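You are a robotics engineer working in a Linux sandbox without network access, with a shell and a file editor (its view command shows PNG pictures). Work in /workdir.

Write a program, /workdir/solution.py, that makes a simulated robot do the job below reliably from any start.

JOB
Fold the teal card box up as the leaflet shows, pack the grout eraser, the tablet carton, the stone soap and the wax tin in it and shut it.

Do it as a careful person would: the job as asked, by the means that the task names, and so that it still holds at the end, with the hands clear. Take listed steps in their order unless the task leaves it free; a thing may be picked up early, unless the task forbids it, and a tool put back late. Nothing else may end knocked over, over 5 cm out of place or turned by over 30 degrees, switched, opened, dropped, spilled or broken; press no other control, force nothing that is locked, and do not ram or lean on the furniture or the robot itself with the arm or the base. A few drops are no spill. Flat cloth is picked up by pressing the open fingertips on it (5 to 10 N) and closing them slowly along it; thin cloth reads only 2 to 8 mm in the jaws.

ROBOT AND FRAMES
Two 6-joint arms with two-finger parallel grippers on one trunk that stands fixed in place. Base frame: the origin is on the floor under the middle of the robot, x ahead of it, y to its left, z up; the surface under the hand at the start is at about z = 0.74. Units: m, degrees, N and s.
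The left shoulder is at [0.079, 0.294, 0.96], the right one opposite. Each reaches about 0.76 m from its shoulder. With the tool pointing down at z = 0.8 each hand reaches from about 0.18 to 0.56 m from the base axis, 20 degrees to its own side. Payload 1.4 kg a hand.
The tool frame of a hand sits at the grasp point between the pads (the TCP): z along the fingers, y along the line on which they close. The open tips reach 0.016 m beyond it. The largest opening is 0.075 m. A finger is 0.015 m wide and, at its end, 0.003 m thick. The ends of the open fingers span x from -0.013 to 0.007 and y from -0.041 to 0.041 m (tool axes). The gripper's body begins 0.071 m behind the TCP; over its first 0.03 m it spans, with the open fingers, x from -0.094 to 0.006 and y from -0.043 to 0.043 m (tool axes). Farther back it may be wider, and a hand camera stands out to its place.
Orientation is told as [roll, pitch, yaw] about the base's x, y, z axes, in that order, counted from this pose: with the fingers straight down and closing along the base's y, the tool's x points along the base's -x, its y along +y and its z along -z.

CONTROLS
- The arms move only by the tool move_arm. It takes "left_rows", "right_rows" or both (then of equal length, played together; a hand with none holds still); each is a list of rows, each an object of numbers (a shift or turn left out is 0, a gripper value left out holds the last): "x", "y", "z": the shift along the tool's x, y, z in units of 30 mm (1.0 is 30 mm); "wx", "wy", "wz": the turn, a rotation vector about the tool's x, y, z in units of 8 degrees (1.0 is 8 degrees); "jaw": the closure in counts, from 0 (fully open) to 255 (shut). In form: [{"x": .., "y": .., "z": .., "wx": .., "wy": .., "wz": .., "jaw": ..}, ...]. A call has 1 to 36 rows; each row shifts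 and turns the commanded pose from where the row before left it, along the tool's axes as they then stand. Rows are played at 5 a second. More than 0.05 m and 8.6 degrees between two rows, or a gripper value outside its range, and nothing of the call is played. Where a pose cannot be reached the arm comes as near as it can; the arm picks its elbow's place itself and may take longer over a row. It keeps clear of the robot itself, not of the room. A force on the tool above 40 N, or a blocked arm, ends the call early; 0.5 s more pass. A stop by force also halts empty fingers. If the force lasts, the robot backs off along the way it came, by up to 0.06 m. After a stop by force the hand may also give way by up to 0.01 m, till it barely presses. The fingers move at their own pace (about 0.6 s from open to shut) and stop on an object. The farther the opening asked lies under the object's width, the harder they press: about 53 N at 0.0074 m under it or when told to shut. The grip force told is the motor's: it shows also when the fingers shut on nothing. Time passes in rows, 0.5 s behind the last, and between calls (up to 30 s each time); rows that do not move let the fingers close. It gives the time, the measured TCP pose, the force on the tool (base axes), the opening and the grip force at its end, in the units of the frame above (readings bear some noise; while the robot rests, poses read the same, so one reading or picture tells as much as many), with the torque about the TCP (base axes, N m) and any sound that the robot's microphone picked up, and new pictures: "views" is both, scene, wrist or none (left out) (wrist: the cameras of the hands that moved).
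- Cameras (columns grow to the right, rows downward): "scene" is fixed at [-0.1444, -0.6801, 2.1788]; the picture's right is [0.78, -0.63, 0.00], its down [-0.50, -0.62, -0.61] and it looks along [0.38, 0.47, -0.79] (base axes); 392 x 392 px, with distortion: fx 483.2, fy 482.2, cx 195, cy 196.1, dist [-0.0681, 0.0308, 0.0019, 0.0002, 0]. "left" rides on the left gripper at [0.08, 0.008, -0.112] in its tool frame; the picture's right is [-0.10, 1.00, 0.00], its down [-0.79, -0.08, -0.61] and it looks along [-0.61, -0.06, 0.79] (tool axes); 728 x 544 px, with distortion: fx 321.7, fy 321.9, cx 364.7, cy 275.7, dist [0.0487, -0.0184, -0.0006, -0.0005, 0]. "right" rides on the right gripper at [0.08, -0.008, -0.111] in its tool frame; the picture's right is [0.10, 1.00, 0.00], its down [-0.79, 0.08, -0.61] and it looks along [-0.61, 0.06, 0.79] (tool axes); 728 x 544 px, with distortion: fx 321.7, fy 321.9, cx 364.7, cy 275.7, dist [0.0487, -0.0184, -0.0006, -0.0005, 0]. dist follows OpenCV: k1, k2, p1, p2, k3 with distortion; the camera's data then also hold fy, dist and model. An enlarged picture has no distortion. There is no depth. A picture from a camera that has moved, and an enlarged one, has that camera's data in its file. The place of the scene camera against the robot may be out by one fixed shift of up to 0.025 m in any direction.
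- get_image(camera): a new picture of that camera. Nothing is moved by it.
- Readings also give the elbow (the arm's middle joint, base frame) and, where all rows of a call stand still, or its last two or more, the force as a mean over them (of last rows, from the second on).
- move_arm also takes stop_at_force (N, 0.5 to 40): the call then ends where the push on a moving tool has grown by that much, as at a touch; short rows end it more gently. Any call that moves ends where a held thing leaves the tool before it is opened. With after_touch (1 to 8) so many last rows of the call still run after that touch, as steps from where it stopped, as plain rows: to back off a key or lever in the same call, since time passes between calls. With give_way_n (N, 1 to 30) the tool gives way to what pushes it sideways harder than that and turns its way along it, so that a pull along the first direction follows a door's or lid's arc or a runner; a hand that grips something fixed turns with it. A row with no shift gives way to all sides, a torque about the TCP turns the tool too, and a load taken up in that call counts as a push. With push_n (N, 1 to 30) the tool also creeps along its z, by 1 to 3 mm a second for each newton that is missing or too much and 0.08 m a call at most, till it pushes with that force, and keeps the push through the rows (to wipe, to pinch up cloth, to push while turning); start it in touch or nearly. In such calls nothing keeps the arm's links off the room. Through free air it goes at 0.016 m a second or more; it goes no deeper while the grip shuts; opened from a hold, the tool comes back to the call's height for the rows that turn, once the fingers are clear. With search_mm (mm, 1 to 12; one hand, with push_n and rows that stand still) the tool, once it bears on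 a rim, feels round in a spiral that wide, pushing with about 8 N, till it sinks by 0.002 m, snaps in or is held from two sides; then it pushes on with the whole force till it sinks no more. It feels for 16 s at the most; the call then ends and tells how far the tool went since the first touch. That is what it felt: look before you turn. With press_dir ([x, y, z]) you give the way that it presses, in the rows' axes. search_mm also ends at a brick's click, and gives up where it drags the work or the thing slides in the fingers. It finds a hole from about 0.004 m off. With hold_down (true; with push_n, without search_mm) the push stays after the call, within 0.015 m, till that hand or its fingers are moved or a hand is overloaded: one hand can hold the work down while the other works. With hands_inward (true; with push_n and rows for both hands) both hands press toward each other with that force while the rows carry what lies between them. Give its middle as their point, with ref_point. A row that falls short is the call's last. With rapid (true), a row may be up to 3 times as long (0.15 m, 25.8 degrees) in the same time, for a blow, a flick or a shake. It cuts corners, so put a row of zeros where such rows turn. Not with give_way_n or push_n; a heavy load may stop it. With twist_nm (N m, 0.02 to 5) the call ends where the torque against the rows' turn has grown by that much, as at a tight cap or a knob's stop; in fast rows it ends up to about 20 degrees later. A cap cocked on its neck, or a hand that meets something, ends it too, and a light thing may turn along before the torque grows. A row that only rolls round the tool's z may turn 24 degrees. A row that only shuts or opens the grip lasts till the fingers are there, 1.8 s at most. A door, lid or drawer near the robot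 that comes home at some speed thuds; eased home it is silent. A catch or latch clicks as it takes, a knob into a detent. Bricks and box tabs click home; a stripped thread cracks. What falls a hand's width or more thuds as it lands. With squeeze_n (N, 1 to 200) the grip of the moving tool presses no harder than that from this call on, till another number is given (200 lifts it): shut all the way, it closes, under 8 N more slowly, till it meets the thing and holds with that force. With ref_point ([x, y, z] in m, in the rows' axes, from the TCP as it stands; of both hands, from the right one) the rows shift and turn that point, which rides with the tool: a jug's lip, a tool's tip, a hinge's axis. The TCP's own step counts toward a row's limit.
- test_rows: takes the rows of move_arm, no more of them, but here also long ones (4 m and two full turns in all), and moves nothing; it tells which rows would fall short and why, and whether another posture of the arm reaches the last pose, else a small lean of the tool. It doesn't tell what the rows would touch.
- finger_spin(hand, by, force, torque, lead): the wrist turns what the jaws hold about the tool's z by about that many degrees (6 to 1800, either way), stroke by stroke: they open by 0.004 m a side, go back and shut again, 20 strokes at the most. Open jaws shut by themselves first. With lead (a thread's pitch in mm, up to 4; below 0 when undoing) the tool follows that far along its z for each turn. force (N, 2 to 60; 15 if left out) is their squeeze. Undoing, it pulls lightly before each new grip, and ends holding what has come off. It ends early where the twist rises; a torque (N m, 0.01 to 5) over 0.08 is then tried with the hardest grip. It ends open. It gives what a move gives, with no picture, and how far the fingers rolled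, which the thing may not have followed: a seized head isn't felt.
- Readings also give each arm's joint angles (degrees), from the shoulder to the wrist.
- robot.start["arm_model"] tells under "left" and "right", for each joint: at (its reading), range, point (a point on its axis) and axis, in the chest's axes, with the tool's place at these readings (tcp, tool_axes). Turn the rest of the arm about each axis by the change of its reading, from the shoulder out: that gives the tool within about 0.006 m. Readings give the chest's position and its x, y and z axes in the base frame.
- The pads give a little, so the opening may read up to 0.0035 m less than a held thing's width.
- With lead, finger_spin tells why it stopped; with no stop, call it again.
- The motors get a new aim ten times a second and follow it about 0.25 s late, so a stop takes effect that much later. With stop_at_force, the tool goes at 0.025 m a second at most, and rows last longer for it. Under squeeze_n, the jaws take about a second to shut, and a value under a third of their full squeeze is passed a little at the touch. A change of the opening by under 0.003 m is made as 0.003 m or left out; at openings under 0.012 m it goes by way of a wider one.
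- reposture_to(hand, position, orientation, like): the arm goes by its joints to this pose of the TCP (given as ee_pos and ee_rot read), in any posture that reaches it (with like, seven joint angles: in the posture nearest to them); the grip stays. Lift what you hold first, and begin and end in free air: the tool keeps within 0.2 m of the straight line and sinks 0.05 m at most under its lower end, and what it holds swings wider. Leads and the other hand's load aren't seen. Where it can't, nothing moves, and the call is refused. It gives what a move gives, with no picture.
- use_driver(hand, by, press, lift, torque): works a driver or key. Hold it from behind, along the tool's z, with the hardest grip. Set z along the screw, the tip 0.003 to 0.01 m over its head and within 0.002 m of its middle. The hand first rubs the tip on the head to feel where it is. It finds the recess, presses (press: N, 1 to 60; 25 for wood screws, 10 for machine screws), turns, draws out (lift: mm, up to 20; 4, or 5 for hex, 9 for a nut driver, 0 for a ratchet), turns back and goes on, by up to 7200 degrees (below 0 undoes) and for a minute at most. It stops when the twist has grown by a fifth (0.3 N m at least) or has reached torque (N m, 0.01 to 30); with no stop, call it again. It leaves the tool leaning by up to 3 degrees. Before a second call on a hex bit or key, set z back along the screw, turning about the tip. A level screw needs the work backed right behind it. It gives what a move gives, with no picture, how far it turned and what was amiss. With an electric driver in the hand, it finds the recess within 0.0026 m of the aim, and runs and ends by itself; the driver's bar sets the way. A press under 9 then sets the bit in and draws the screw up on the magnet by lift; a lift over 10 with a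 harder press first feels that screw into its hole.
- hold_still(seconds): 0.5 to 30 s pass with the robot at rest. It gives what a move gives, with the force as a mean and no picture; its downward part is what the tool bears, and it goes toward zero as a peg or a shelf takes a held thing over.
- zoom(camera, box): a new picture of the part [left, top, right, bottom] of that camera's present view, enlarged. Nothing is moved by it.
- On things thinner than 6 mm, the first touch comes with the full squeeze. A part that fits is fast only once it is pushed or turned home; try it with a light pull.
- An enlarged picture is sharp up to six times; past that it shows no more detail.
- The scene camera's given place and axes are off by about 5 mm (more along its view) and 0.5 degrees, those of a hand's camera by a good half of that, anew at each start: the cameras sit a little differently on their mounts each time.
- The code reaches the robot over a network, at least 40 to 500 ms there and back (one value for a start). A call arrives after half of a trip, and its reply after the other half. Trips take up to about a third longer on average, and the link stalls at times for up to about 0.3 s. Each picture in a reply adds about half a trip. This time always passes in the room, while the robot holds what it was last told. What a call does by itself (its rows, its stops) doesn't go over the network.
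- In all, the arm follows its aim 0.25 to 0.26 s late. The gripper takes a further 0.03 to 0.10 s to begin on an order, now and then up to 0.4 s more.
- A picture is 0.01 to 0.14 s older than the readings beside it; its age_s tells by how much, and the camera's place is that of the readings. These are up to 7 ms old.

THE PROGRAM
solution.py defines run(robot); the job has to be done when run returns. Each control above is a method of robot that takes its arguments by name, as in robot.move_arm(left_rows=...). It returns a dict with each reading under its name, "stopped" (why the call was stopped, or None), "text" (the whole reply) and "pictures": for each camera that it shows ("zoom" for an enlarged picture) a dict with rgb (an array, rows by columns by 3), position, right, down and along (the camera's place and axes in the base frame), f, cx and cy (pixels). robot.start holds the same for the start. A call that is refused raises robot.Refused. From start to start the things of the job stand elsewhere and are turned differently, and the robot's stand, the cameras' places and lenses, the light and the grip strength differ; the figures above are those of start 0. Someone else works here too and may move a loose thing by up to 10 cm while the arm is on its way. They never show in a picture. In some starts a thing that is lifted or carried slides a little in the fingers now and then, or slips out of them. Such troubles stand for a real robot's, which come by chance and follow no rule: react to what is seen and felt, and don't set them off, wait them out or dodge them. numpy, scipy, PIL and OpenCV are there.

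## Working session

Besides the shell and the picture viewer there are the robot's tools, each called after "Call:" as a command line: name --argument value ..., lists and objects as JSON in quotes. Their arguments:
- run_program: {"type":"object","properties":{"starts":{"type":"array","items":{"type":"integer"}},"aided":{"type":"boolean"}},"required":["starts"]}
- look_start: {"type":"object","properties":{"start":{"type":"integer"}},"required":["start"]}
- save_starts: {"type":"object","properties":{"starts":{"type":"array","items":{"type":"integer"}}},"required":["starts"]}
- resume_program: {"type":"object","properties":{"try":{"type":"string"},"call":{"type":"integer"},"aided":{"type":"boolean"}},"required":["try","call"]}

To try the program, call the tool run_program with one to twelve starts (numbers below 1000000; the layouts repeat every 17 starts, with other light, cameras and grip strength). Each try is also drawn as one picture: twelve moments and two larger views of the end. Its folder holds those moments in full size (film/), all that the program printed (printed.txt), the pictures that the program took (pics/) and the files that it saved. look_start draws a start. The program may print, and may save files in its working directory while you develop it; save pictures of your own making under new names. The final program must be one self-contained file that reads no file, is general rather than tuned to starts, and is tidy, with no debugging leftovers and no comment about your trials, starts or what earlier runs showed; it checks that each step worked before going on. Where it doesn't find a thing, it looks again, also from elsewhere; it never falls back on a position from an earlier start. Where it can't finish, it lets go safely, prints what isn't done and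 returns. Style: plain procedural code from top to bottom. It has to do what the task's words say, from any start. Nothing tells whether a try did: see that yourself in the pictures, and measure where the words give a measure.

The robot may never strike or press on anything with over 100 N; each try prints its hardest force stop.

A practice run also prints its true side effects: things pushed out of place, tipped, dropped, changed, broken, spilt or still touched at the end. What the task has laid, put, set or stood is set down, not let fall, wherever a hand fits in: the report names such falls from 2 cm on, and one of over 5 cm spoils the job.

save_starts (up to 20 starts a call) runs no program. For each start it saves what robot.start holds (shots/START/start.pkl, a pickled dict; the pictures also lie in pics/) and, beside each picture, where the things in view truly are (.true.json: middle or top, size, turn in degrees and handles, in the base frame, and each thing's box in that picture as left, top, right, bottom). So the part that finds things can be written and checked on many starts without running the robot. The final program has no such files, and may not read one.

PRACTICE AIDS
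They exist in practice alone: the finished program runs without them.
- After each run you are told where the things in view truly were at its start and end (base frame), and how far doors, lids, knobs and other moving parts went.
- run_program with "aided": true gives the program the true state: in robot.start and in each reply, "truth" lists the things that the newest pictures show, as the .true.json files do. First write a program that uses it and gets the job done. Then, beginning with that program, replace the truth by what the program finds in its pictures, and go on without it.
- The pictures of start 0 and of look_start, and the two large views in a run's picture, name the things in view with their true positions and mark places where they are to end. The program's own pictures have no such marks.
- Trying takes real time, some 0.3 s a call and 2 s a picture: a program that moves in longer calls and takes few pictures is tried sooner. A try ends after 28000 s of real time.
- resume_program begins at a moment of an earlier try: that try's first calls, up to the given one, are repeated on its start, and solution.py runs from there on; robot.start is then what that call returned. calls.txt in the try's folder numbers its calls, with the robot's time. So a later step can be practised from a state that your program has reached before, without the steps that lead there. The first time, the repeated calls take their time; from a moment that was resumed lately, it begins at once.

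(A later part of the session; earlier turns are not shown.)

```bash
cd /workdir && cat src/a_core.py src/b_box.py
```

```text
from contextlib import suppress
from itertools import product
from types import SimpleNamespace

import cv2
import numpy as np
from scipy.ndimage import map_coordinates
from scipy.optimize import least_squares
from scipy.spatial.transform import Rotation

# Lengths are in mm, forces in N and angles in degrees; only joint angles are in radians.
HANDS = ("left", "right")
OTHER = {"left": "right", "right": "left"}
SIDE = {"left": 1, "right": -1}
X, Y, Z = np.eye(3)
TABLE = 740.0
TIP = np.array([-1.5, 0.0, 16.0])
STIFFNESS = np.array([75, 75, 80, 15, 11, 10]) * 1000.0
FRICTION_LAG = np.radians([0.15, 0.8, 0.7, 0.4, 0.4, 0.4])
FLEX = np.array([0, 0.9, 0.5, 7.5, 0, 0]) * 1e-6
BACKLASH = np.radians([0, 0, 0, 0.15, 0.25, 0.25])
USUAL_ERRORS = np.r_[np.zeros(13), -0.7, np.zeros(3)]
ERROR_SPREAD = np.r_[0.5, 0.4, 0.5, 2, 1.5, 2.5, [0.22] * 3, [2.7] * 3, 0.3, 0.25, 10, 5, 2]

world = SimpleNamespace()


class Trouble(Exception):
    """A step that could not be brought off."""


# ---------------------------------------------------------------- geometry

def vec(*v):
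    return np.array(v, float)


def unit(v):
    return np.asarray(v, float) / np.linalg.norm(v)


def turn(rotation_vector):
    return cv2.Rodrigues(np.radians(np.asarray(rotation_vector, float)))[0]


def turn_of(R):
    return np.degrees(Rotation.from_matrix(R).as_rotvec())


def pose(R=np.eye(3), p=(0, 0, 0)):
    T = np.eye(4)
    T[:3, :3], T[:3, 3] = R, p
    return T


def apply(T, points):
    return np.asarray(points, float) @ T[:3, :3].T + T[:3, 3]


def inverse(T):
    return pose(T[:3, :3].T, -T[:3, :3].T @ T[:3, 3])


def about(point, rotation_vector):
    R = turn(rotation_vector)
    return pose(R, point - R @ point)


def nudge(six):
    return pose(turn(six[:3]), six[3:])


def tool(z, x):
    """Tool axes with the fingers along z and the camera's side toward x."""
    z = unit(z)
    x = unit(np.asarray(x, float) - z * np.dot(z, x))
    return np.stack([x, np.cross(z, x), z], 1)


def leaning(toward, angle, x):
    """Tool axes that lean from straight down toward a direction, with the camera's side toward x."""
    return tool(-Z * np.cos(np.radians(angle)) - unit(toward) * np.sin(np.radians(angle)), x)


def on_table(x, y, yaw):
    return pose(turn(yaw * Z), (x, y, TABLE))


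def yaw_of(T):
    return np.degrees(np.arctan2(T[1, 0], T[0, 0]))


def heading(angle):
    return vec(np.cos(np.radians(angle)), np.sin(np.radians(angle)), 0)


# ---------------------------------------------------------------- arms

def make_arm(start, hand):
    model, used = start["arm_model"][hand], [0, 1, 3, 4, 5, 6]
    chest = pose(np.array(start["chest axes"]).T, np.array(start["chest position"]) * 1000)
    axes = np.array(model["axis"])[used] @ chest[:3, :3].T
    home = pose(Rotation.from_matrix(np.array(model["tool_axes"]).T).as_matrix(), np.array(model["tcp"]) * 1000)
    told = SimpleNamespace(zero=np.radians(model["at"])[used], limits=np.radians(model["range"])[used],
                           points=apply(chest, np.array(model["point"])[used] * 1000),
                           axes=axes / np.linalg.norm(axes, axis=1)[:, None], home=chest @ home)
    return SimpleNamespace(**vars(told), told=told, jaw=0.0)


def set_errors(arm, errors):
    """Make the arm's true chain from the told one: joint offsets, the camera's seat, the base's tilt and shift."""
    told = arm.told
    base = pose(p=errors[14:]) @ about(told.points[0], (*errors[12:14], 0))
    arm.zero, arm.camera = told.zero - np.radians(errors[:6]), arm.seat @ nudge(errors[6:12])
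    arm.points, arm.axes, arm.home = apply(base, told.points), told.axes @ base[:3, :3].T, base @ told.home


def chain(arm, q):
    """The tool's pose, and a point on each joint's axis with its direction."""
    R, t, points, axes = np.eye(3), np.zeros(3), np.empty((6, 3)), np.empty((6, 3))
    for i in range(6):
        points[i], axes[i] = R @ arm.points[i] + t, R @ arm.axes[i]
        R = R @ cv2.Rodrigues(arm.axes[i] * (q[i] - arm.zero[i]))[0]
        t = points[i] - R @ arm.points[i]
    return pose(R, t) @ arm.home, points, axes


def cross(a, b):
    return a[..., [1, 2, 0]] * b[..., [2, 0, 1]] - a[..., [2, 0, 1]] * b[..., [1, 2, 0]]


def solve_joints(arm, goal, q, rounds=40, margin=0.0):
    """Joint angles that bring the tool nearest to goal, and the miss that is left."""
    for _ in range(rounds):
        T, points, axes = chain(arm, q)
        miss = np.r_[goal[:3, 3] - T[:3, 3], 200 * cv2.Rodrigues(goal[:3, :3] @ T[:3, :3].T)[0].ravel()]
        if abs(miss).max() < 0.02:
            break
        J = np.hstack([cross(axes, T[:3, 3] - points), 200 * axes]).T
        step = np.linalg.solve(J.T @ J + 10 * np.eye(6), J.T @ miss)
        q = np.clip(q + step * min(1, 0.4 / abs(step).max()), arm.limits[:, 0] + margin, arm.limits[:, 1] - margin)
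    return q, np.linalg.norm(miss)


def sag(arm, q):
    """How far the links hang beyond the motors' readings under their own weight."""
    T, points, axes = chain(arm, q)
    torque = np.zeros(6)
    for mass, centre, last in ((0.9, points[1:3].mean(0), 1), (1.2, points[2:4].mean(0), 2),
                               (0.4, points[4], 3), (0.7, apply(T, (-40, 0, -130)), 5)):
        torque[:last + 1] += (cross(axes, centre - points) @ (-9.81 * mass * Z))[:last + 1]
    return FLEX * torque + BACKLASH * np.tanh(torque / 100)


def read_pose(hand):
    R = Rotation.from_euler("xyz", world.reply[hand + "_ee_rot"], degrees=True).as_matrix() @ np.diag([-1, 1, -1])
    return pose(R, np.array(world.reply[hand + "_ee_pos"]) * 1000)


def read_joints(hand):
    rough = np.radians(world.reply[hand + "_joint angles"])[[0, 1, 3, 4, 5, 6]]
    return solve_joints(world.arms[hand].told, read_pose(hand), rough, 3)[0]


def true_joints(hand):
    arm, q = world.arms[hand], read_joints(hand)
    return q + sag(arm, q)


def tool_pose(hand):
    return chain(world.arms[hand], true_joints(hand))[0]


def rebase(hand):
    """Take up planning from where the arm now rests."""
    arm = world.arms[hand]
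    arm.command, arm.q, arm.trim = read_pose(hand), true_joints(hand), np.zeros(6)
    arm.push, arm.lag = np.zeros(6), np.zeros(6)


def begin(robot):
    world.robot, world.reply, world.rehearsal = robot, robot.start, 0
    world.folds, world.obstacles = dict.fromkeys(PANELS, 0.0), np.zeros((0, 3))
    world.arms = {hand: make_arm(robot.start, hand) for hand in HANDS}
    for hand, arm in world.arms.items():
        arm.seat = inverse(read_pose(hand)) @ camera_pose(robot.start["pictures"][hand])
        set_errors(arm, USUAL_ERRORS)
        rebase(hand)


# ---------------------------------------------------------------- motion

def way(p, R, force=(0, 0, 0), at=TIP, jaw=None, step=20, rows=1, moment=(0, 0, 0)):
    """A waypoint in the box's frame: the tool's point `at` goes to p and pushes there with `force`."""
    return SimpleNamespace(p=np.asarray(p, float), R=R, force=np.asarray(force, float), at=np.asarray(at, float),
                           jaw=jaw, step=step, rows=rows, moment=np.asarray(moment, float))


def placed(frame, ways):
    """Waypoints given in another frame."""
    R = frame[:3, :3]
    return [way(apply(frame, w.p), R @ w.R, R @ w.force, w.at, w.jaw, w.step, w.rows, R @ w.moment) for w in ways]


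def trace(hand, ways, box):
    """Joint angles, joint loads and jaw orders, row by row, for straight runs through the waypoints."""
    arm = world.arms[hand]
    q, push, samples = arm.q, arm.push, []
    for w in ways:
        T, before = chain(arm, q)[0], push
        p0, p1, spin = apply(T, w.at), apply(box, w.p), turn_of(box[:3, :3] @ w.R @ T[:3, :3].T)
        n = int(np.ceil(max(w.rows, np.linalg.norm(p1 - p0) / w.step, np.linalg.norm(spin) / 7)))
        for s in np.arange(1, n + 1) / n:
            R, p = turn(spin * s) @ T[:3, :3], p0 + (p1 - p0) * s
            q, miss = solve_joints(arm, pose(R, p - R @ w.at), q, 12)
            if miss > 8 or world.rehearsal and not easy(hand, q):
                raise Trouble(f"the {hand} hand can't reach")
            _, points, axes = chain(arm, q)
            push = before * (1 - s) + s * (cross(axes, p - points) @ box[:3, :3] @ w.force + axes @ box[:3, :3] @ w.moment)
            samples.append((q, push, w.jaw))
    return samples


def commands(hand, samples, reach, swing):
    """Rows that lead the soft joints through the samples, ahead by their friction and load."""
    arm, rows = world.arms[hand], []
    for q, push, jaw in samples:
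        arm.lag = np.clip(arm.lag + (q - arm.q) / np.radians(0.15), -1, 1)
        arm.trim = arm.trim * np.exp(-abs(q - arm.q) / np.radians(4))
        arm.q, arm.push = q, push
        aim = q - sag(arm, q) + push / STIFFNESS + arm.lag * FRICTION_LAG + arm.trim
        goal = chain(arm.told, np.clip(aim, *arm.limits.T))[0]
        change = inverse(arm.command) @ goal
        shift, spin = change[:3, 3], turn_of(change[:3, :3])
        n = int(np.ceil(max(1, np.linalg.norm(shift) / reach, np.linalg.norm(spin) / swing)))
        group = []
        for i in range(n):
            values = np.r_[turn(-spin * i / n) @ shift / n / 30, spin / n / 8]
            group.append(dict(zip(("x", "y", "z", "wx", "wy", "wz"), map(float, values))))
        if jaw is not None:
            arm.jaw = group[0]["jaw"] = float(np.clip(255 * (1 - jaw / 75), 0, 255))
        rows.append(group)
        arm.command = goal
    return rows


def play(samples, **options):
    """Play the hands' samples together; returns why they were stopped, if they were."""
    if world.rehearsal:
        for hand, run in samples.items():
            world.arms[hand].q, world.arms[hand].push, _ = run[-1]
        return None
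    limits = (140, 24) if options.get("rapid") else (48, 8.3)
    groups = {hand: commands(hand, s, *limits) for hand, s in samples.items()}
    rows = {hand: [] for hand in groups}
    for i in range(max(map(len, groups.values()))):
        for hand in groups:
            rows[hand] += groups[hand][i] if i < len(groups[hand]) else []
        longest = max(map(len, rows.values()))
        for hand in groups:
            rows[hand] += [{"x": 0.0}] * (longest - len(rows[hand]))
    for i in range(0, longest, 36):
        world.reply = world.robot.move_arm(**{hand + "_rows": r[i:i + 36] for hand, r in rows.items()}, **options)
        if "out of reach" in world.reply["text"]:
            world.reply["stopped"] = "out of reach"
        if world.reply["stopped"]:
            for hand in HANDS:
                rebase(hand)
            break
    return world.reply["stopped"]


def move(hand, ways, **options):
    stopped = play({hand: trace(hand, ways, world.box)}, **options)
    if stopped:
        raise Trouble(stopped)


    stopped = play({"left": trace("left", left, world.box), "right": trace("right", right, world.box)})
    if stopped:
        raise Trouble(stopped)


def wait(seconds):
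    if not world.rehearsal:
        world.reply = world.robot.hold_still(seconds=seconds)


def settle(hand, within=1.2, at=TIP):
    """Work off what friction has left of the last move; only in free air."""
    arm = world.arms[hand]
    for _ in range(0 if world.rehearsal else 4):
        q = true_joints(hand)
        if np.linalg.norm(apply(chain(arm, q)[0], at) - apply(chain(arm, arm.q)[0], at)) < within:
            return
        short = arm.q - q
        matters = abs(short) > np.radians([0.05, 0.08, 0.08, 0.15, 0.15, 0.3])
        onward = matters & (short * arm.lag > 0)
        arm.trim = np.where(onward, arm.trim + 0.6 * short, np.where(matters, 0, arm.trim))
        arm.lag = np.where(matters & ~onward, np.sign(short), arm.lag)
        play({hand: [(arm.q, arm.push, None)] * 2})


def joint_run(start, goal, pace=14):
    """A straight run in joint space, row by row."""
    n = int(np.ceil(max(1, (np.degrees(abs(goal - start)) * (1.6, 1.6, 1.3, 1, 1, 0.7)).max() / pace)))
    return np.linspace(start, goal, n + 1)[1:]


def in_box(hand, at=TIP):
    """Where a point of the tool is, and the tool's axes, in the box's frame."""
    T = inverse(world.box) @ tool_pose(hand)
    return apply(T, at), T[:3, :3]


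def finger(sign, opening=75.0):
    """The inner edge of one fingertip, in the tool's frame."""
    return TIP + sign * opening / 2 * Y


# ---------------------------------------------------------------- the box

CARD = 2.8


def mirrored(half):
    return half + [(-x, y) for x, y in half[::-1]]


def make_panels():
    """Each panel of the flat blank: its parent, a point on its crease, the crease's direction and its outline."""
    panels = {
        "floor": (None, None, None, mirrored([(86.5, -66.5), (86.5, 66.5)])),
        "front": ("floor", (0, -66.5), -X, mirrored([(88.3, -111.8), (88.3, -66.5)])),
        "top": ("front", (0, -111.8), -X, mirrored([(83.7, -118.4), (84, -111.8)])),
        "inner": ("top", (0, -118.4), -X, mirrored([(29.3, -161.6), (32.5, -164.6), (62.7, -164.6), (66, -161.6),
                                                    (80.7, -161.6), (83.7, -118.4)])),
        "back": ("floor", (0, 66.5), X, mirrored([(86.5, 66.5), (86.5, 112)])),
        "lid": ("back", (0, 112), X, mirrored([(82.7, 112), (82.7, 234.5)])),
        "flap": ("lid", (0, 234.5), X, mirrored([(77, 234.5), (65.2, 270.8)])),
    }
    for s, mark in ((1, "+"), (-1, "-")):
        for name, parent, point, axis, outline in (
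                ("side", "floor", (86.5, 0), -s * Y, [(86.5, -63.3), (131.4, -63.3), (131.4, 63.3), (86.5, 63.3)]),
                ("front ear", "side" + mark, (110, -63.3), -X,
                 [(90, -121.8), (119.5, -121.8), (129.6, -101.3), (129.6, -63.3), (90, -63.3)]),
                ("back ear", "side" + mark, (110, 63.3), X,
                 [(90, 63.3), (129.5, 63.3), (129.5, 95.2), (119.5, 115.3), (90, 115.3)]),
                ("wing", "lid", (82.2, 185), -s * Y, [(82.7, 118), (89.5, 119.8), (97, 125), (103.7, 132.2), (111.5, 144),
                                                    (118.7, 158.4), (118.7, 213), (82.7, 227.8)])):
            panels[name + mark] = (parent, (s * point[0], point[1]), axis, [(s * x, y) for x, y in outline][::s])
    return {name: SimpleNamespace(parent=parent, point=point and vec(*point, CARD / 2), axis=axis,
                                  outline=np.array(outline, float),
                                  length=parent and (np.subtract(outline, point) @ cross(Z, axis)[:2]).max())
            for name, (parent, point, axis, outline) in panels.items()}


PANELS = make_panels()
SLOTS = [np.array([(s * 29.3, -62.4), (s * 29.3, -57.5), (s * 66.1, -57.5), (s * 66.1, -62.4)][::s]) for s in (1, -1)]


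def panel_poses(folds):
    poses = {"floor": np.eye(4)}
    for name, panel in PANELS.items():
        if panel.parent:
            poses[name] = poses[panel.parent] @ about(panel.point, panel.axis * folds.get(name, 0))
    return poses


def crease_frame(name, folds=None):
    """The middle of a crease, with x across it as if its panel lay flat and z toward the inside of the box."""
    panel = PANELS[name]
    axes = np.stack([cross(Z, panel.axis), -panel.axis, Z], 1)
    return panel_poses(world.folds if folds is None else folds)[panel.parent] @ pose(axes, panel.point)


def along(angle):
    """The direction of a panel folded by this angle, in its crease's frame."""
    return vec(np.cos(np.radians(angle)), 0, np.sin(np.radians(angle)))


def box_points(folds):
    """Points round the edges of all panels, in the box's frame."""
    poses = panel_poses(folds)
    rims = {name: rim(panel.outline, 20)[0] for name, panel in PANELS.items()}
    return np.vstack([apply(poses[name], np.c_[points, np.full(len(points), CARD)]) for name, points in rims.items()])


def within(outline, points):
    """Which of the points lie within the outline."""
    a, b = outline[:, None], np.roll(outline, -1, 0)[:, None]
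    x, y = points[..., 0].ravel(), points[..., 1].ravel()
    straddles = (a[..., 1] > y) != (b[..., 1] > y)
    beyond = x < a[..., 0] + (y - a[..., 1]) * (b[..., 0] - a[..., 0]) / (b[..., 1] - a[..., 1] + 1e-9)
    return ((straddles & beyond).sum(0) % 2 == 1).reshape(points.shape[:-1])


def rim(outline, spacing):
    """Points along an anticlockwise outline, with the outward direction at each."""
    points, outward = [], []
    for a, b in zip(outline, np.roll(outline, -1, 0)):
        length = np.linalg.norm(b - a)
        along = (b - a) / length
        for s in np.arange(2.5, length - 2, spacing):
            points.append(a + along * s)
            outward.append((along[1], -along[0]))
    return np.array(points), np.array(outward)


def blank_rim():
    parts = [rim(outline, 3) for outline in [panel.outline for panel in PANELS.values()] + SLOTS]
    points, outward = map(np.vstack, zip(*parts))
    free = ~np.any([within(panel.outline, points + 4.5 * outward) for panel in PANELS.values()], 0)
    free[-len(parts[-1][0]) * 2:] = True
    return np.c_[points[free], np.full(free.sum(), CARD)], np.c_[outward[free], np.zeros(free.sum())]
```

```bash
cd /workdir && cat src/d_moves.py
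```

```text
# ---------------------------------------------------------------- getting about

HULL = np.array([(x, y, z) for z, xs, ys in ((16, (0,), (-40, 0, 40)), (-20, (-38, 4), (-45, 0, 45)),
                                             (-60, (-95, -45, 6), (-55, 0, 55)), (-105, (55, 105), (-24, 24)),
                                             (-150, (-75, -15), (-30, 30))) for x in xs for y in ys], float)
SOLID = HULL * np.where(HULL[:, 2:] > -30, (1, 0.2, 1), 1)


def joints_for(hand, w, box=None, q=None, margin=1):
    """Joint angles for a waypoint, or None if it is out of reach."""
    arm, box = world.arms[hand], world.box if box is None else box
    R = box[:3, :3] @ w.R
    q, miss = solve_joints(arm, pose(R, apply(box, w.p) - R @ w.at), arm.zero if q is None else q, 30, np.radians(margin))
    return q if miss < 1 else None


def body_gap(hand, q):
    """How far the fingers, the gripper's motor and the camera stay ahead of the robot's own body."""
    centre, motor, camera = apply(chain(world.arms[hand], q)[0], [(0, 0, 0), (-44, 0, -125), (85, 0, -115)])
    return min(centre[0] - 232, motor[0] - 212, camera[0] - (195 if camera[2] < 935 else 150))


def easy(hand, q, margin=None):
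    """Whether a posture keeps a margin from the joints' ends, the robot's body and the things not being worked on."""
    arm, margin = world.arms[hand], margin or world.rehearsal
    low, high = np.degrees(arm.limits.T)
    low[2] = 18
    if (np.degrees(q) < low + margin).any() or (np.degrees(q) > high - margin).any():
        return False
    gaps = apply(chain(arm, q)[0], SOLID)[:, None] - world.obstacles
    return body_gap(hand, q) > 2 * margin and not ((np.hypot(gaps[..., 0], gaps[..., 1]) < 22) & (gaps[..., 2] < 8)).any()


def rehearse(step, *arguments, margin=2, box=None):
    """Whether a step can be done in easy postures; it is tried on the model alone."""
    kept = world.arms, world.box, world.obstacles, world.rehearsal
    world.arms = {hand: SimpleNamespace(**vars(arm)) for hand, arm in world.arms.items()}
    world.box, world.rehearsal = world.box if box is None else box, max(margin, world.rehearsal)
    try:
        step(*arguments)
        return True
    except Trouble:
        return False
    finally:
        world.arms, world.box, world.obstacles, world.rehearsal = kept


def choose(step, options):
    """Do a step with the first of the options that is within reach."""
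    for option in options:
        if rehearse(step, *option):
            return step(*option)
    raise Trouble("out of reach")


def headroom(hand, qs):
    """How far the hand stays above the table and all that is on it, at each of these joint angles."""
    hull = np.array([apply(chain(world.arms[hand], q)[0], HULL) for q in qs])
    things = np.vstack([apply(world.box, box_points(world.folds)), world.obstacles])
    near = np.linalg.norm(hull[:, :, None, :2] - things[:, :2], axis=-1) < 30
    return (hull[..., 2] - np.where(near, things[:, 2], TABLE).max(-1)).min(-1)


def shifted(hand, q, by):
    arm = world.arms[hand]
    return solve_joints(arm, pose(p=by) @ chain(arm, q)[0], q, margin=0.03)[0]


def route(hand, goal):
    """Samples of a run to these joint angles that passes over everything."""
    start, best = world.arms[hand].q, None
    for by in (0 * Z, 40 * Z, 80 * Z, 80 * Z + 40 * X, 140 * Z, 140 * Z + 40 * X, 200 * Z):
        ends = [shifted(hand, q, by) for q in (start, goal)]
        crossing = np.linspace(*ends, 12)
        room = min(headroom(hand, crossing).min(), 15 + min(body_gap(hand, q) for q in crossing))
        if best is None or room > best[0]:
            best = room, [start, *ends, goal] if by.any() else [start, goal]
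        if room > 15:
            break
    return best[1]


def travel(goals, jaw=None):
    """Bring hands through free air to the given joint angles; an arm whose aim has slipped is sent again."""
    for _ in range(2):
        samples = {}
        for hand, goal in goals.items():
            stops = [world.arms[hand].q, goal] if world.rehearsal else route(hand, goal)
            samples[hand] = [(q, np.zeros(6), jaw) for a, b in zip(stops, stops[1:]) for q in joint_run(a, b)]
            samples[hand].append(samples[hand][-1])
        stopped = play(samples, rapid=True)
        if stopped:
            raise Trouble(stopped)
        astray = [hand for hand in goals if np.linalg.norm((read_pose(hand) - world.arms[hand].command)[:3, 3]) > 25]
        if world.rehearsal or not astray:
            return
        for hand in astray:
            arm = world.arms[hand]
            arm.command, arm.q = chain(arm.told, read_joints(hand) + arm.lag * FRICTION_LAG)[0], true_joints(hand)


def approach(hand, w):
    goal = joints_for(hand, w)
    if goal is None:
        raise Trouble(f"the {hand} hand can't reach")
    travel({hand: goal}, w.jaw)


def parking(hand):
    arm = world.arms[hand]
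    return solve_joints(arm, pose(tool(-Z, -X), (300, SIDE[hand] * 430, 980)), arm.zero)[0]


def park(*hands):
    goals = {hand: parking(hand) for hand in hands if abs(world.arms[hand].q - parking(hand)).max() > 0.1}
    if goals and not world.rehearsal:
        travel(goals)


def aimed(hand, at=TIP):
    """Where a point of the tool was last sent, and the tool's axes, in the box's frame."""
    arm = world.arms[hand]
    T = inverse(world.box) @ chain(arm, arm.q)[0]
    return apply(T, at), T[:3, :3]


def shoulderward(hand, frame=np.eye(4)):
    """The level direction to the hand's shoulder from a frame's origin, in that frame."""
    T = world.box @ frame
    return T[:3, :3].T @ unit((world.arms[hand].points[0] - T[:3, 3]) * (1, 1, 0))


def touch_down(spot, R, press):
    """Ways that set the fingertips down gently and then press."""
    return [way(spot + 12 * Z, R), way(spot - 2 * Z, R, step=7), way(spot, R, -press * Z, rows=3)]


def hold_down(hand, spot, R, press=13):
    """Pin the box to the table with the shut fingertips."""
    park(OTHER[hand])
    approach(hand, way((*spot[:2], 90), R, jaw=0))
    move(hand, touch_down(spot, R, press))


def insist(hand, w, direction, within=5, limit=20):
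    """Push ever harder in a direction till the tool gets to the waypoint; gives the force that it took."""
    force = w.force @ direction
    for _ in range(4):
        move(hand, [way(w.p, w.R, w.force + (force - w.force @ direction) * direction, w.at, w.jaw, rows=2)])
        short = (w.p - in_box(hand, w.at)[0]) @ direction
        if world.rehearsal or short < within or force >= limit:
            break
        force = min(force + 0.4 * short, limit)
    return force


def lift_off(hand, height=90):
    p, R = aimed(hand)
    move(hand, [way(p, R, rows=2), way((*p[:2], height), R, step=35)])


def viewpoint(hand, target, azimuth, slant, distance, rise=18):
    """Joint angles from which the hand's camera sees the target above its fingers, or None."""
    arm = world.arms[hand]
    sight = arm.camera[:3, :3] @ vec(0, -np.sin(np.radians(rise)), np.cos(np.radians(rise)))
    R = leaning(heading(azimuth), slant, heading(azimuth)) @ tool(sight, X).T
    q = joints_for(hand, way(target - distance * R @ sight, R, at=arm.camera[:3, 3]), np.eye(4))
    return q if q is not None and easy(hand, q, 5) and headroom(hand, [q])[0] > 35 else None


def first_viewpoint(hand, target, azimuths, slants=(40, 32, 48, 22, 55), distances=(310, 370, 430)):
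    for distance, slant, azimuth in product(distances, slants, azimuths):
        q = viewpoint(hand, target, azimuth, slant, distance)
        if q is not None:
            return q
    return None


def spread_viewpoints(hand, target, count=7):
    """Viewpoints all round the target, in arm postures that differ as much as may be, in an order to visit them."""
    views = product(range(0, 360, 20), (4, 24, 40, 54), (230, 320))
    found = np.array([q for view in views if (q := viewpoint(hand, target, *view, rise=12)) is not None])
    chosen = []
    while len(chosen) < min(count, len(found)):
        gaps = np.linalg.norm((found[:, None] - (chosen or [found.mean(0)])) * (1.5, 1.5, 1.5, 1, 1, 0.5), axis=2)
        chosen.append(found[gaps.min(1).argmax()])
    order = [world.arms[hand].q]
    while chosen:
        order.append(chosen.pop(np.argmin([abs(q - order[-1]).max() for q in chosen])))
    return order[1:]


def look(hand, q=None):
    if q is not None:
        travel({hand: q})
    world.reply = world.reply | world.robot.get_image(camera=hand)
    return take_shot(hand)
```

```bash
cd /workdir && cat src/e_fold.py
```

```text
# ---------------------------------------------------------------- shifting the box

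SIDES_PLACE = (365, 315, -86)
EARS_PLACE = (400, 250, -10)
FRONT_PLACE = (365, 140, -9)
WINGS_PLACE = (305, 300, -90)
FLAP_PLACE = (345, 140, -12)
PACKING_PLACE = (315, 115, 0)
SHUTTING_PLACE = (335, 135, 3)
SIDE_TOP = 147
POSTURES = list(product((8, 18, -5, 28), (0, 50, -50, 85, -85)))


def lies_free(box, gap=22):
    """Whether the box, lying so, keeps clear of the other things on the table."""
    gaps = apply(box, box_points(world.folds))[:, None] - world.obstacles
    return not ((np.hypot(gaps[..., 0], gaps[..., 1]) < gap) & (gaps[..., 2] < 10)).any()


def drag(spots, press, pull, lean, spin):
    """Set the left fingertips down on the first of these spots and lead them through the others."""
    home = shoulderward("left", pose(p=spots[0]))
    R = leaning(home, lean, turn(spin * Z) @ home)
    approach("left", way(spots[0] + 45 * Z, R, jaw=0))
    move("left", touch_down(spots[0], R, press)
         + [way(b, R, pull * unit(b - a) - press * Z, step=16) for a, b in zip(spots, spots[1:])]
         + [way(spots[-1], R, rows=2), way(spots[-1] + 45 * Z, R)])


def slide_blank(goal):
    """One step toward the goal: drag the flat blank by its floor, or shove it round by a front ear."""
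    pivot, swing = vec(0, 140, 0), np.clip(goal[2] - yaw_of(world.box), -40, 40)
    swing *= abs(swing) > 7
    angles = np.linspace(0, swing * 1.15 + 4 * np.sign(swing), 7)
    arc = [apply(about(pivot, a * Z), (-np.sign(swing) * 139, -85, 0)) for a in angles]
    shoves = [(arc, 3, 2, *posture) for posture in POSTURES]
    for aside in (0, 35, 70, 105):
        landing = on_table(goal[0] + 10 * (swing != 0), goal[1] - 40 * (swing > 0) + aside, yaw_of(world.box) + swing)
        stages = [landing @ about(pivot, -swing * share * Z) for share in (0, 0.5, 1)]
        if all(lies_free(stage) for stage in stages):
            break
    shift = (inverse(world.box) @ stages[-1])[:3, 3] * (1, 1, 0)
    if swing and np.linalg.norm(shift) < 45 - aside / 4 and rehearse(choose, drag, shoves):
        return choose(drag, shoves)
    spots = [shoulderward("left") * (40, 28, 0) * k + CARD * Z for k in (1, 0, -1)]
    spots.sort(key=lambda spot: abs(np.linalg.norm(apply(world.box, spot + shift / 2)[:2] - (60, 300)) - 370))
    choose(drag, [([spot, spot + shift + 12 * unit(shift)], 10, 5, *posture) for posture in POSTURES for spot in spots])


def side_grip(name, y=0, pitch=0, camera=-Y, height=14):
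    """A grip from above on a standing side."""
    frame, angle = crease_frame(name), world.folds[name]
    R = astride(angle, np.sign(frame[:3, 1] @ camera), pitch)
    return placed(frame, [way(along(angle) * height + y * frame[1, :3], R)])[0]


def take(hand, grip):
    approach(hand, way(grip.p - 60 * grip.R[:, 2], grip.R, jaw=36))
    move(hand, [way(grip.p, grip.R, step=15), way(grip.p, grip.R, jaw=0, rows=3)])


def carry(hand, grip, tilt=np.eye(4), press=0):
    """Bring the gripped box to where world.box says, tilted or pressed down."""
    move(hand, placed(tilt, [way(grip.p, grip.R, -press * Z, step=16, rows=3)]))


def shift_box(place, share, name, camera, pitch):
    now, grip = vec(*world.box[:2, 3], yaw_of(world.box)), side_grip(name, 0, pitch, camera, 27)
    take("left", grip)
    stages = [inverse(world.box) @ on_table(*now + (place - now) * s) for s in np.linspace(0, share, 4)[1:]]
    move("left", [placed(stage, [way(grip.p, grip.R, step=16)])[0] for stage in stages])
    world.box = world.box @ stages[-1]
    let_go("left")


def move_box(place):
    """Slide the box to a place by one of its sides, in stages if the wrist can't turn that far."""
    standing = [name for name in ("side-", "side+") if world.folds[name] > 60]
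    park("right")
    if not standing:
        return slide_blank(place)
    choose(shift_box, product([place], (1, 0.6, 0.35), standing, (-Y, Y), (0, 12, 24)))


def let_go(hand, opening=36):
    p, R = aimed(hand)
    move(hand, [way(p, R), way(p, R, jaw=opening, rows=3), way(p - 65 * R[:, 2], R, step=25)])


# ---------------------------------------------------------------- folding

def astride(angle, side, pitch=0):
    """Tool axes in a crease's frame for fingers on both faces of a panel at this angle, the camera to one side."""
    return tool(-along(angle) * np.cos(np.radians(pitch)) - side * Y * np.sin(np.radians(pitch)), side * Y)


def pry(name, length=45, roll=40, press=22, back=22, squeeze=12, pace=5):
    """Start a flat panel: one fingertip pins the card behind the crease while the other lifts the panel's edge."""
    hand, frame = "left", crease_frame(name)
    side = np.sign(shoulderward(hand, frame)[1])
    outer, opening = np.sign(astride(90, side)[0, 1]), min(length + back + 8, 75)
    edge, R = vec(length + 5, 0, -CARD / 2), astride(87.5, side)
    middle = edge + (-opening / 2, 0, CARD / 2)
    approach(hand, placed(frame, [way(middle + 35 * Z, R, jaw=opening)])[0])
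    move(hand, placed(frame, [way(middle + 6 * Z, R)]))
    settle(hand)
    move(hand, placed(frame, touch_down(middle, R, press * 0.7)[1:] + [way(middle, R, -press * 0.7 * Z, jaw=0, rows=2)]),
         squeeze_n=squeeze)
    width = opening - 8 if world.rehearsal else world.reply[hand + "_opening"] * 1000
    pinned = vec(length - width - 1.5, 0, CARD / 2)
    move(hand, placed(frame, [way(pinned, astride(90 + angle, side), -press * Z, finger(-outer, width))
                              for angle in np.arange(roll, -2, -pace)[::-1]]))
    move(hand, placed(frame, [way(pinned, astride(90 + roll, side), -6 * Z, finger(-outer), jaw=75, rows=2),
                              way(pinned + 45 * Z, astride(100, side), at=finger(-outer))]), squeeze_n=200)


def bend(name, top, dwell, offset, depth, pitch):
    """Take a panel between the fingers and bend it far past upright against the table, as card springs back."""
    hand, now, flat = "left", crease_frame(name), crease_frame(name, {})
    side, angle = np.sign(shoulderward(hand, now)[1]), max(world.folds[name], 40)
    foot, R, outer = offset * side * Y, astride(angle, side, pitch), np.sign(astride(90, side)[0, 1])

    def held(angle, load=0):
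        return way(foot + along(angle) * depth, astride(angle, side, pitch), -(2 + load / 110) * Z, moment=-load * Y)

    if world.folds[name] < 36:
        tip, length = finger(outer, 34), PANELS[name].length
        low = max(3 - now[2, 3] / 2, -10) + 0.25 * length * along(world.folds[name])[2]
        ways = [way(foot + (length + 17, 0, 40), R, at=tip, jaw=34), way(foot + (length + 13, 0, low), R, at=tip),
                way(foot + (length - 15, 0, low), R, at=tip, step=10), way(held(angle).p, R, jaw=10, rows=3)]
    else:
        ways = [way(foot + along(angle) * 75, R, jaw=36), way(held(angle).p, R, step=12)]
    ways = placed(now, ways + [way(held(angle).p, R, jaw=0, rows=2)])
    approach(hand, ways[0])
    angles = np.linspace(angle + 10, top, int((top - angle) / 6.5))
    move(hand, ways[1:] + placed(flat, [held(a, 2.5 * a) for a in angles]))
    wait(dwell)
    rest = 0.6 * top
    R = astride(rest, side, pitch)
    move(hand, placed(flat, [held(a) for a in np.linspace(top, rest, 9)[1:]])
         + placed(now, [way(held(rest).p, R), way(held(rest).p, R, jaw=30, rows=2), way(foot + along(rest) * 80, R)]))


def bend_up(name, top, dwell, offset=0, depth=21):
    choose(bend, [(name, top, dwell, offset, depth, pitch) for pitch in (15, 25, 5)])


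def raise_side(name):
    if world.folds[name] < 16:
        pry(name, roll=40 if world.folds[name] < 3 else 35)
    if world.folds[name] >= 16 or world.rehearsal:
        bend_up(name, SIDE_TOP, 17)


def turn_ear(name, camera, top=153, dwell=17):
    """Take an ear from above and turn it far round its crease, as card springs back."""
    frame = crease_frame(name, {"side" + name[-1]: (world.folds["side" + name[-1]] + 90) / 2})
    up, start, rest = np.sign(frame[2, 1]) * Y, world.folds[name], 0.585 * top

    def held(angle, height=3, load=0, **more):
        return way(along(angle) * (34 + 4 * camera) + height * up, tool(-up, camera * along(angle)), -load / 100 * up,
                   moment=-load * Y, **more)

    approach("left", placed(frame, [held(start, 55, jaw=34)])[0])
    move("left", placed(frame, [held(start, step=14), held(start, jaw=0, rows=3)]
                        + [held(a, load=3 * a) for a in np.arange(top, start, -6.9)[::-1]]))
    wait(dwell)
    move("left", placed(frame, [held(a) for a in np.linspace(top, rest, 10)[1:]]
                        + [held(rest), held(rest, jaw=24, rows=2), held(rest, 55)]))


def fold_ears(end):
    """The right hand pins the box at its front while the left folds the ears at one end in."""
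    spot = vec(0, -148, CARD) if end == "front" else vec(0, -54, 42)
    hold_down("right", spot, leaning(-Y, 52, -X))
    for name in (end + " ear+", end + " ear-"):
        if world.folds[name] < EAR_IN:
            choose(turn_ear, [(name, -1), (name, 1)])
    park("left")
    lift_off("right")


def chain_way(y, z, lean, opening, force=(0, 0), **more):
    """The right hand's inner fingertip at a point of the front wall's path."""
    R = leaning(-Y, lean, -X)
    return way((10, y, z), R, (0, *force), finger(np.sign(R[1, 1]), opening), opening, **more)


def start_front():
    """The left hand tips the box up so that the right can get a finger under the front and bend it up."""
    grip, tilt = side_grip("side-", 15, -15), about(vec(0, 115, 0), -11 * X)
    take("left", grip)
    carry("left", grip, tilt)
    approach("right", chain_way(-185, 45, 48, 0))
    move("right", [chain_way(-168, 22, 48, 0), chain_way(-138, 18, 48, 0)])
    carry("left", grip, press=12)
    move("right", [chain_way(-130, 45, 42, 0, (1.5, 2)), chain_way(-108, 70, 38, 0, (2.5, 2)),
                   chain_way(-78, 76, 34, 0, (4, 0))])
    wait(2)
    move("right", [chain_way(-125, 52, 40, 0), chain_way(-175, 60, 40, 0), chain_way(-185, 120, 30, 0, step=30)])
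    park("right")
    carry("left", grip)
    let_go("left")


def stand_front():
    """Ways that push the front wall upright, with the right hand's inner fingertip on the inner wall."""
    front, top, inner = (world.folds[name] for name in ("front", "top", "inner"))

    def off(name, y, gap, front=front):
        return apply(panel_poses({"front": front, "top": top, "inner": inner})[name], (0, y, -gap))[1:]

    if front + top + inner > 130:
        spots = [off("front", -100, gap, a) + (38, 42) for a, gap in ((front, 20), ((front + 90) / 2, 0), (90, 0))]
        return [chain_way(spots[0][0] - 15, 130, 48, 56)] + [chain_way(*spot, 48, 56, (2 * i, 0)) for i, spot in enumerate(spots)]
    y, z = np.minimum(off("inner", -162, 15), off("inner", -143, 13))
    lean = min(40, np.degrees(np.arcsin(min(1, (z - 14) / 52))))
    return ([chain_way(y - 20, 110, lean, 52), chain_way(y - 5, z, lean, 52)]
            + [chain_way(*off("inner", -143, 0, a), 40, 52, (2, 0)) for a in ((front + 88) / 2, 88)])


ROLL_OVER = [(-51, 75, 40, 52, (4, -2)), (-39, 64, 38, 52, (3, -5)), (-34, 49, 30, 52, (1, -7.5)),
             (-34, 32, 22, 46, (0.5, -9))]


def lock_front():
    """Push the front over the ears, roll its inner wall down and pinch it in."""
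    hold_down("left", vec(0, 24, CARD), leaning(Y, 38, -X), 15)
    ways = stand_front()
    approach("right", ways[0])
    move("right", ways[1:] + [chain_way(*stop, rows=2) for stop in ROLL_OVER if stop[1] < ways[-1].p[2]])
    force = insist("right", chain_way(-36, 22, 12, 34, (1, -9)), -Z, 4, 17)
    force = insist("right", chain_way(-43, 15, 3, 25, (2, -force)), -Z, 4, 17)
    move("right", [chain_way(-50, 14, 0, 17, (2, -5), rows=2), chain_way(-63, 14, 0, 0, (1, -2), rows=3)])
    move("right", [chain_way(-63, 14, 0, 0, (1, -4)), chain_way(-63, 10, 0, 0, (1, -18), rows=4)], squeeze_n=10)
    p, R = in_box("right")
    over = vec(p[0], p[1] + 1.5, 64)
    move("right", [way(p, R, -8 * Z, rows=2), way(p, R, -4 * Z, jaw=40, rows=3), way(over, R)], squeeze_n=200)
    move("right", [way(over, R, jaw=0, rows=2)] + touch_down(over - 16 * Z, R, 17)[1:])
    wait(2)
    lift_off("right")
    park("right")
    lift_off("left")


def back_way(radius, slope, force=0):
    """The left hand's shut fingertips behind the lid, so far from the back wall's foot and at this slope."""
    out = vec(0, *along(slope)[::2])
    return way(PANELS["back"].point + radius * out, leaning(Y, 48, -X), force * cross(X, out), jaw=0)


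def raise_back(pitch):
    """The right hand tips the box up so that the left can get under the lid and raise the back wall."""
    grip, tilt = side_grip("side+", -18, pitch), about(vec(0, -66.5, 0), 8 * X)
    park("left")
    take("right", grip)
    carry("right", grip, tilt)
    approach("left", back_way(250, 14))
    move("left", [back_way(235, 5), back_way(188, 6)])
    carry("right", grip, press=10)
    move("left", [back_way(*stop) for stop in ((186, 25, 0.5), (178, 45, 1), (152, 60, 1.5), (122, 71, 2), (98, 82, 2.5),
                                               (95, 91, 3.5))])
    move("left", [back_way(*stop) for stop in ((115, 74), (155, 58), (200, 36), (245, 32))])
    park("left")
    carry("right", grip)
    let_go("right")


def lid_way(back, lid, push=0, press=0, reach=52, opening=42, rows=2):
    """The left hand's front fingertip on the lid, so far from its hinge; on a low lid both fingertips lie flat."""
    frame = crease_frame("lid", {"back": back}) @ pose(turn(-lid * Y))
    R, force = leaning(Y, min(180 - back - lid, 48), -X), vec(0, -push, -press)
    lever = frame[:3, 0] * (min(reach, 260 / max(press, 1)) - reach)
    return way(apply(frame, (reach, 0, -2)), R, force, finger(-np.sign(R[1, 1]), opening), opening, rows=rows,
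               moment=cross(lever, force))


def front_way(y, z, push=0, press=0, rows=1):
    return way((0, y, z), leaning(-Y, 50, -X), (0, push, -press), jaw=0, rows=rows)


def flap_way(lid, flap, push, press=0, rows=2):
    """The right hand's shut fingertips on the flap, pushing against its spring."""
    T = panel_poses({"back": 91 - push / 2, "lid": lid, "flap": flap})["flap"]
    return way(apply(T, (0, 260, -2)), leaning(-Y, 50, -X), push * T[:3, 2] - press * Z, jaw=0, rows=rows)


def lower_lid():
    """The right hand stops the box while the left pushes the back upright and the lid over, so that the wings go in."""
    park("left")
    approach("right", front_way(-105, 75))
    move("right", [front_way(-85, 38), front_way(-70, 38, 2)])
    back, lid = world.folds["back"], world.folds["lid"]
    path = [lid_way(*stop) for stop in ((52, 12, 2, 0, 80, 0), (58, 12, 2.5, 0.5, 52, 0), (68, 14, 2.5, 1, 52, 20),
                                        (80, 18, 3, 1), (91, 23, 3.5, 1), (91, 40, 3.5, 2.5), (91, 56, 3, 4))
            if stop[0] + stop[1] > back + lid]
    start = lid_way(back - 6, lid, 0, 0, 100, 0) if back + lid < 70 else lid_way(back, lid - 10, 0, 0, 52, 42 * (back + lid > 95))
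    off = vec(0, 45, 0) if back + lid < 100 else vec(0, 15, 25)
    approach("left", way(start.p + off + (0, 10, 25), start.R, at=start.at, jaw=start.jaw))
    move("left", [way(start.p + off, start.R, at=start.at), start] + path + [lid_way(90, 66, 3, 7), lid_way(90, 66, 4, 16)])


def tuck_flap():
    """The left holds the lid half shut, the right bends the flap in, and both bring it down behind the front wall."""
    move("right", [front_way(-105, 42), front_way(-100, 95), flap_way(66, 56, 0), flap_way(68, 70, 3), flap_way(70, 85, 6)])
    move("left", [lid_way(90, 65, 9, 16)])
    force = insist("right", flap_way(72, 110, 6.5), Y, 3, 14)
    together([lid_way(90, 78, 9, 17, rows=4)], [flap_way(81, 108, force, 1, rows=4)])
    together([lid_way(90, 81, 3, 17, rows=4)], [front_way(-75, 54, rows=4)])
    move("right", [front_way(-110, 100)])
    park("right")


def shut_lid():
    """Bring the lid down with its wings and flap inside, and press it level with both fingertips."""
    lid = world.folds["lid"]
    if lid < 72 or world.folds["flap"] < 74:
        lower_lid()
        tuck_flap()
    else:
        start = lid_way(88, lid)
        approach("left", way(start.p + 50 * Z, start.R, at=start.at, jaw=start.jaw))
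        move("left", [start, lid_way(88, lid + 3, 1, 17)])
    move("left", [lid_way(89, 91, 1, 18, rows=4)])
    wait(12)
    lift_off("left", 120)
```

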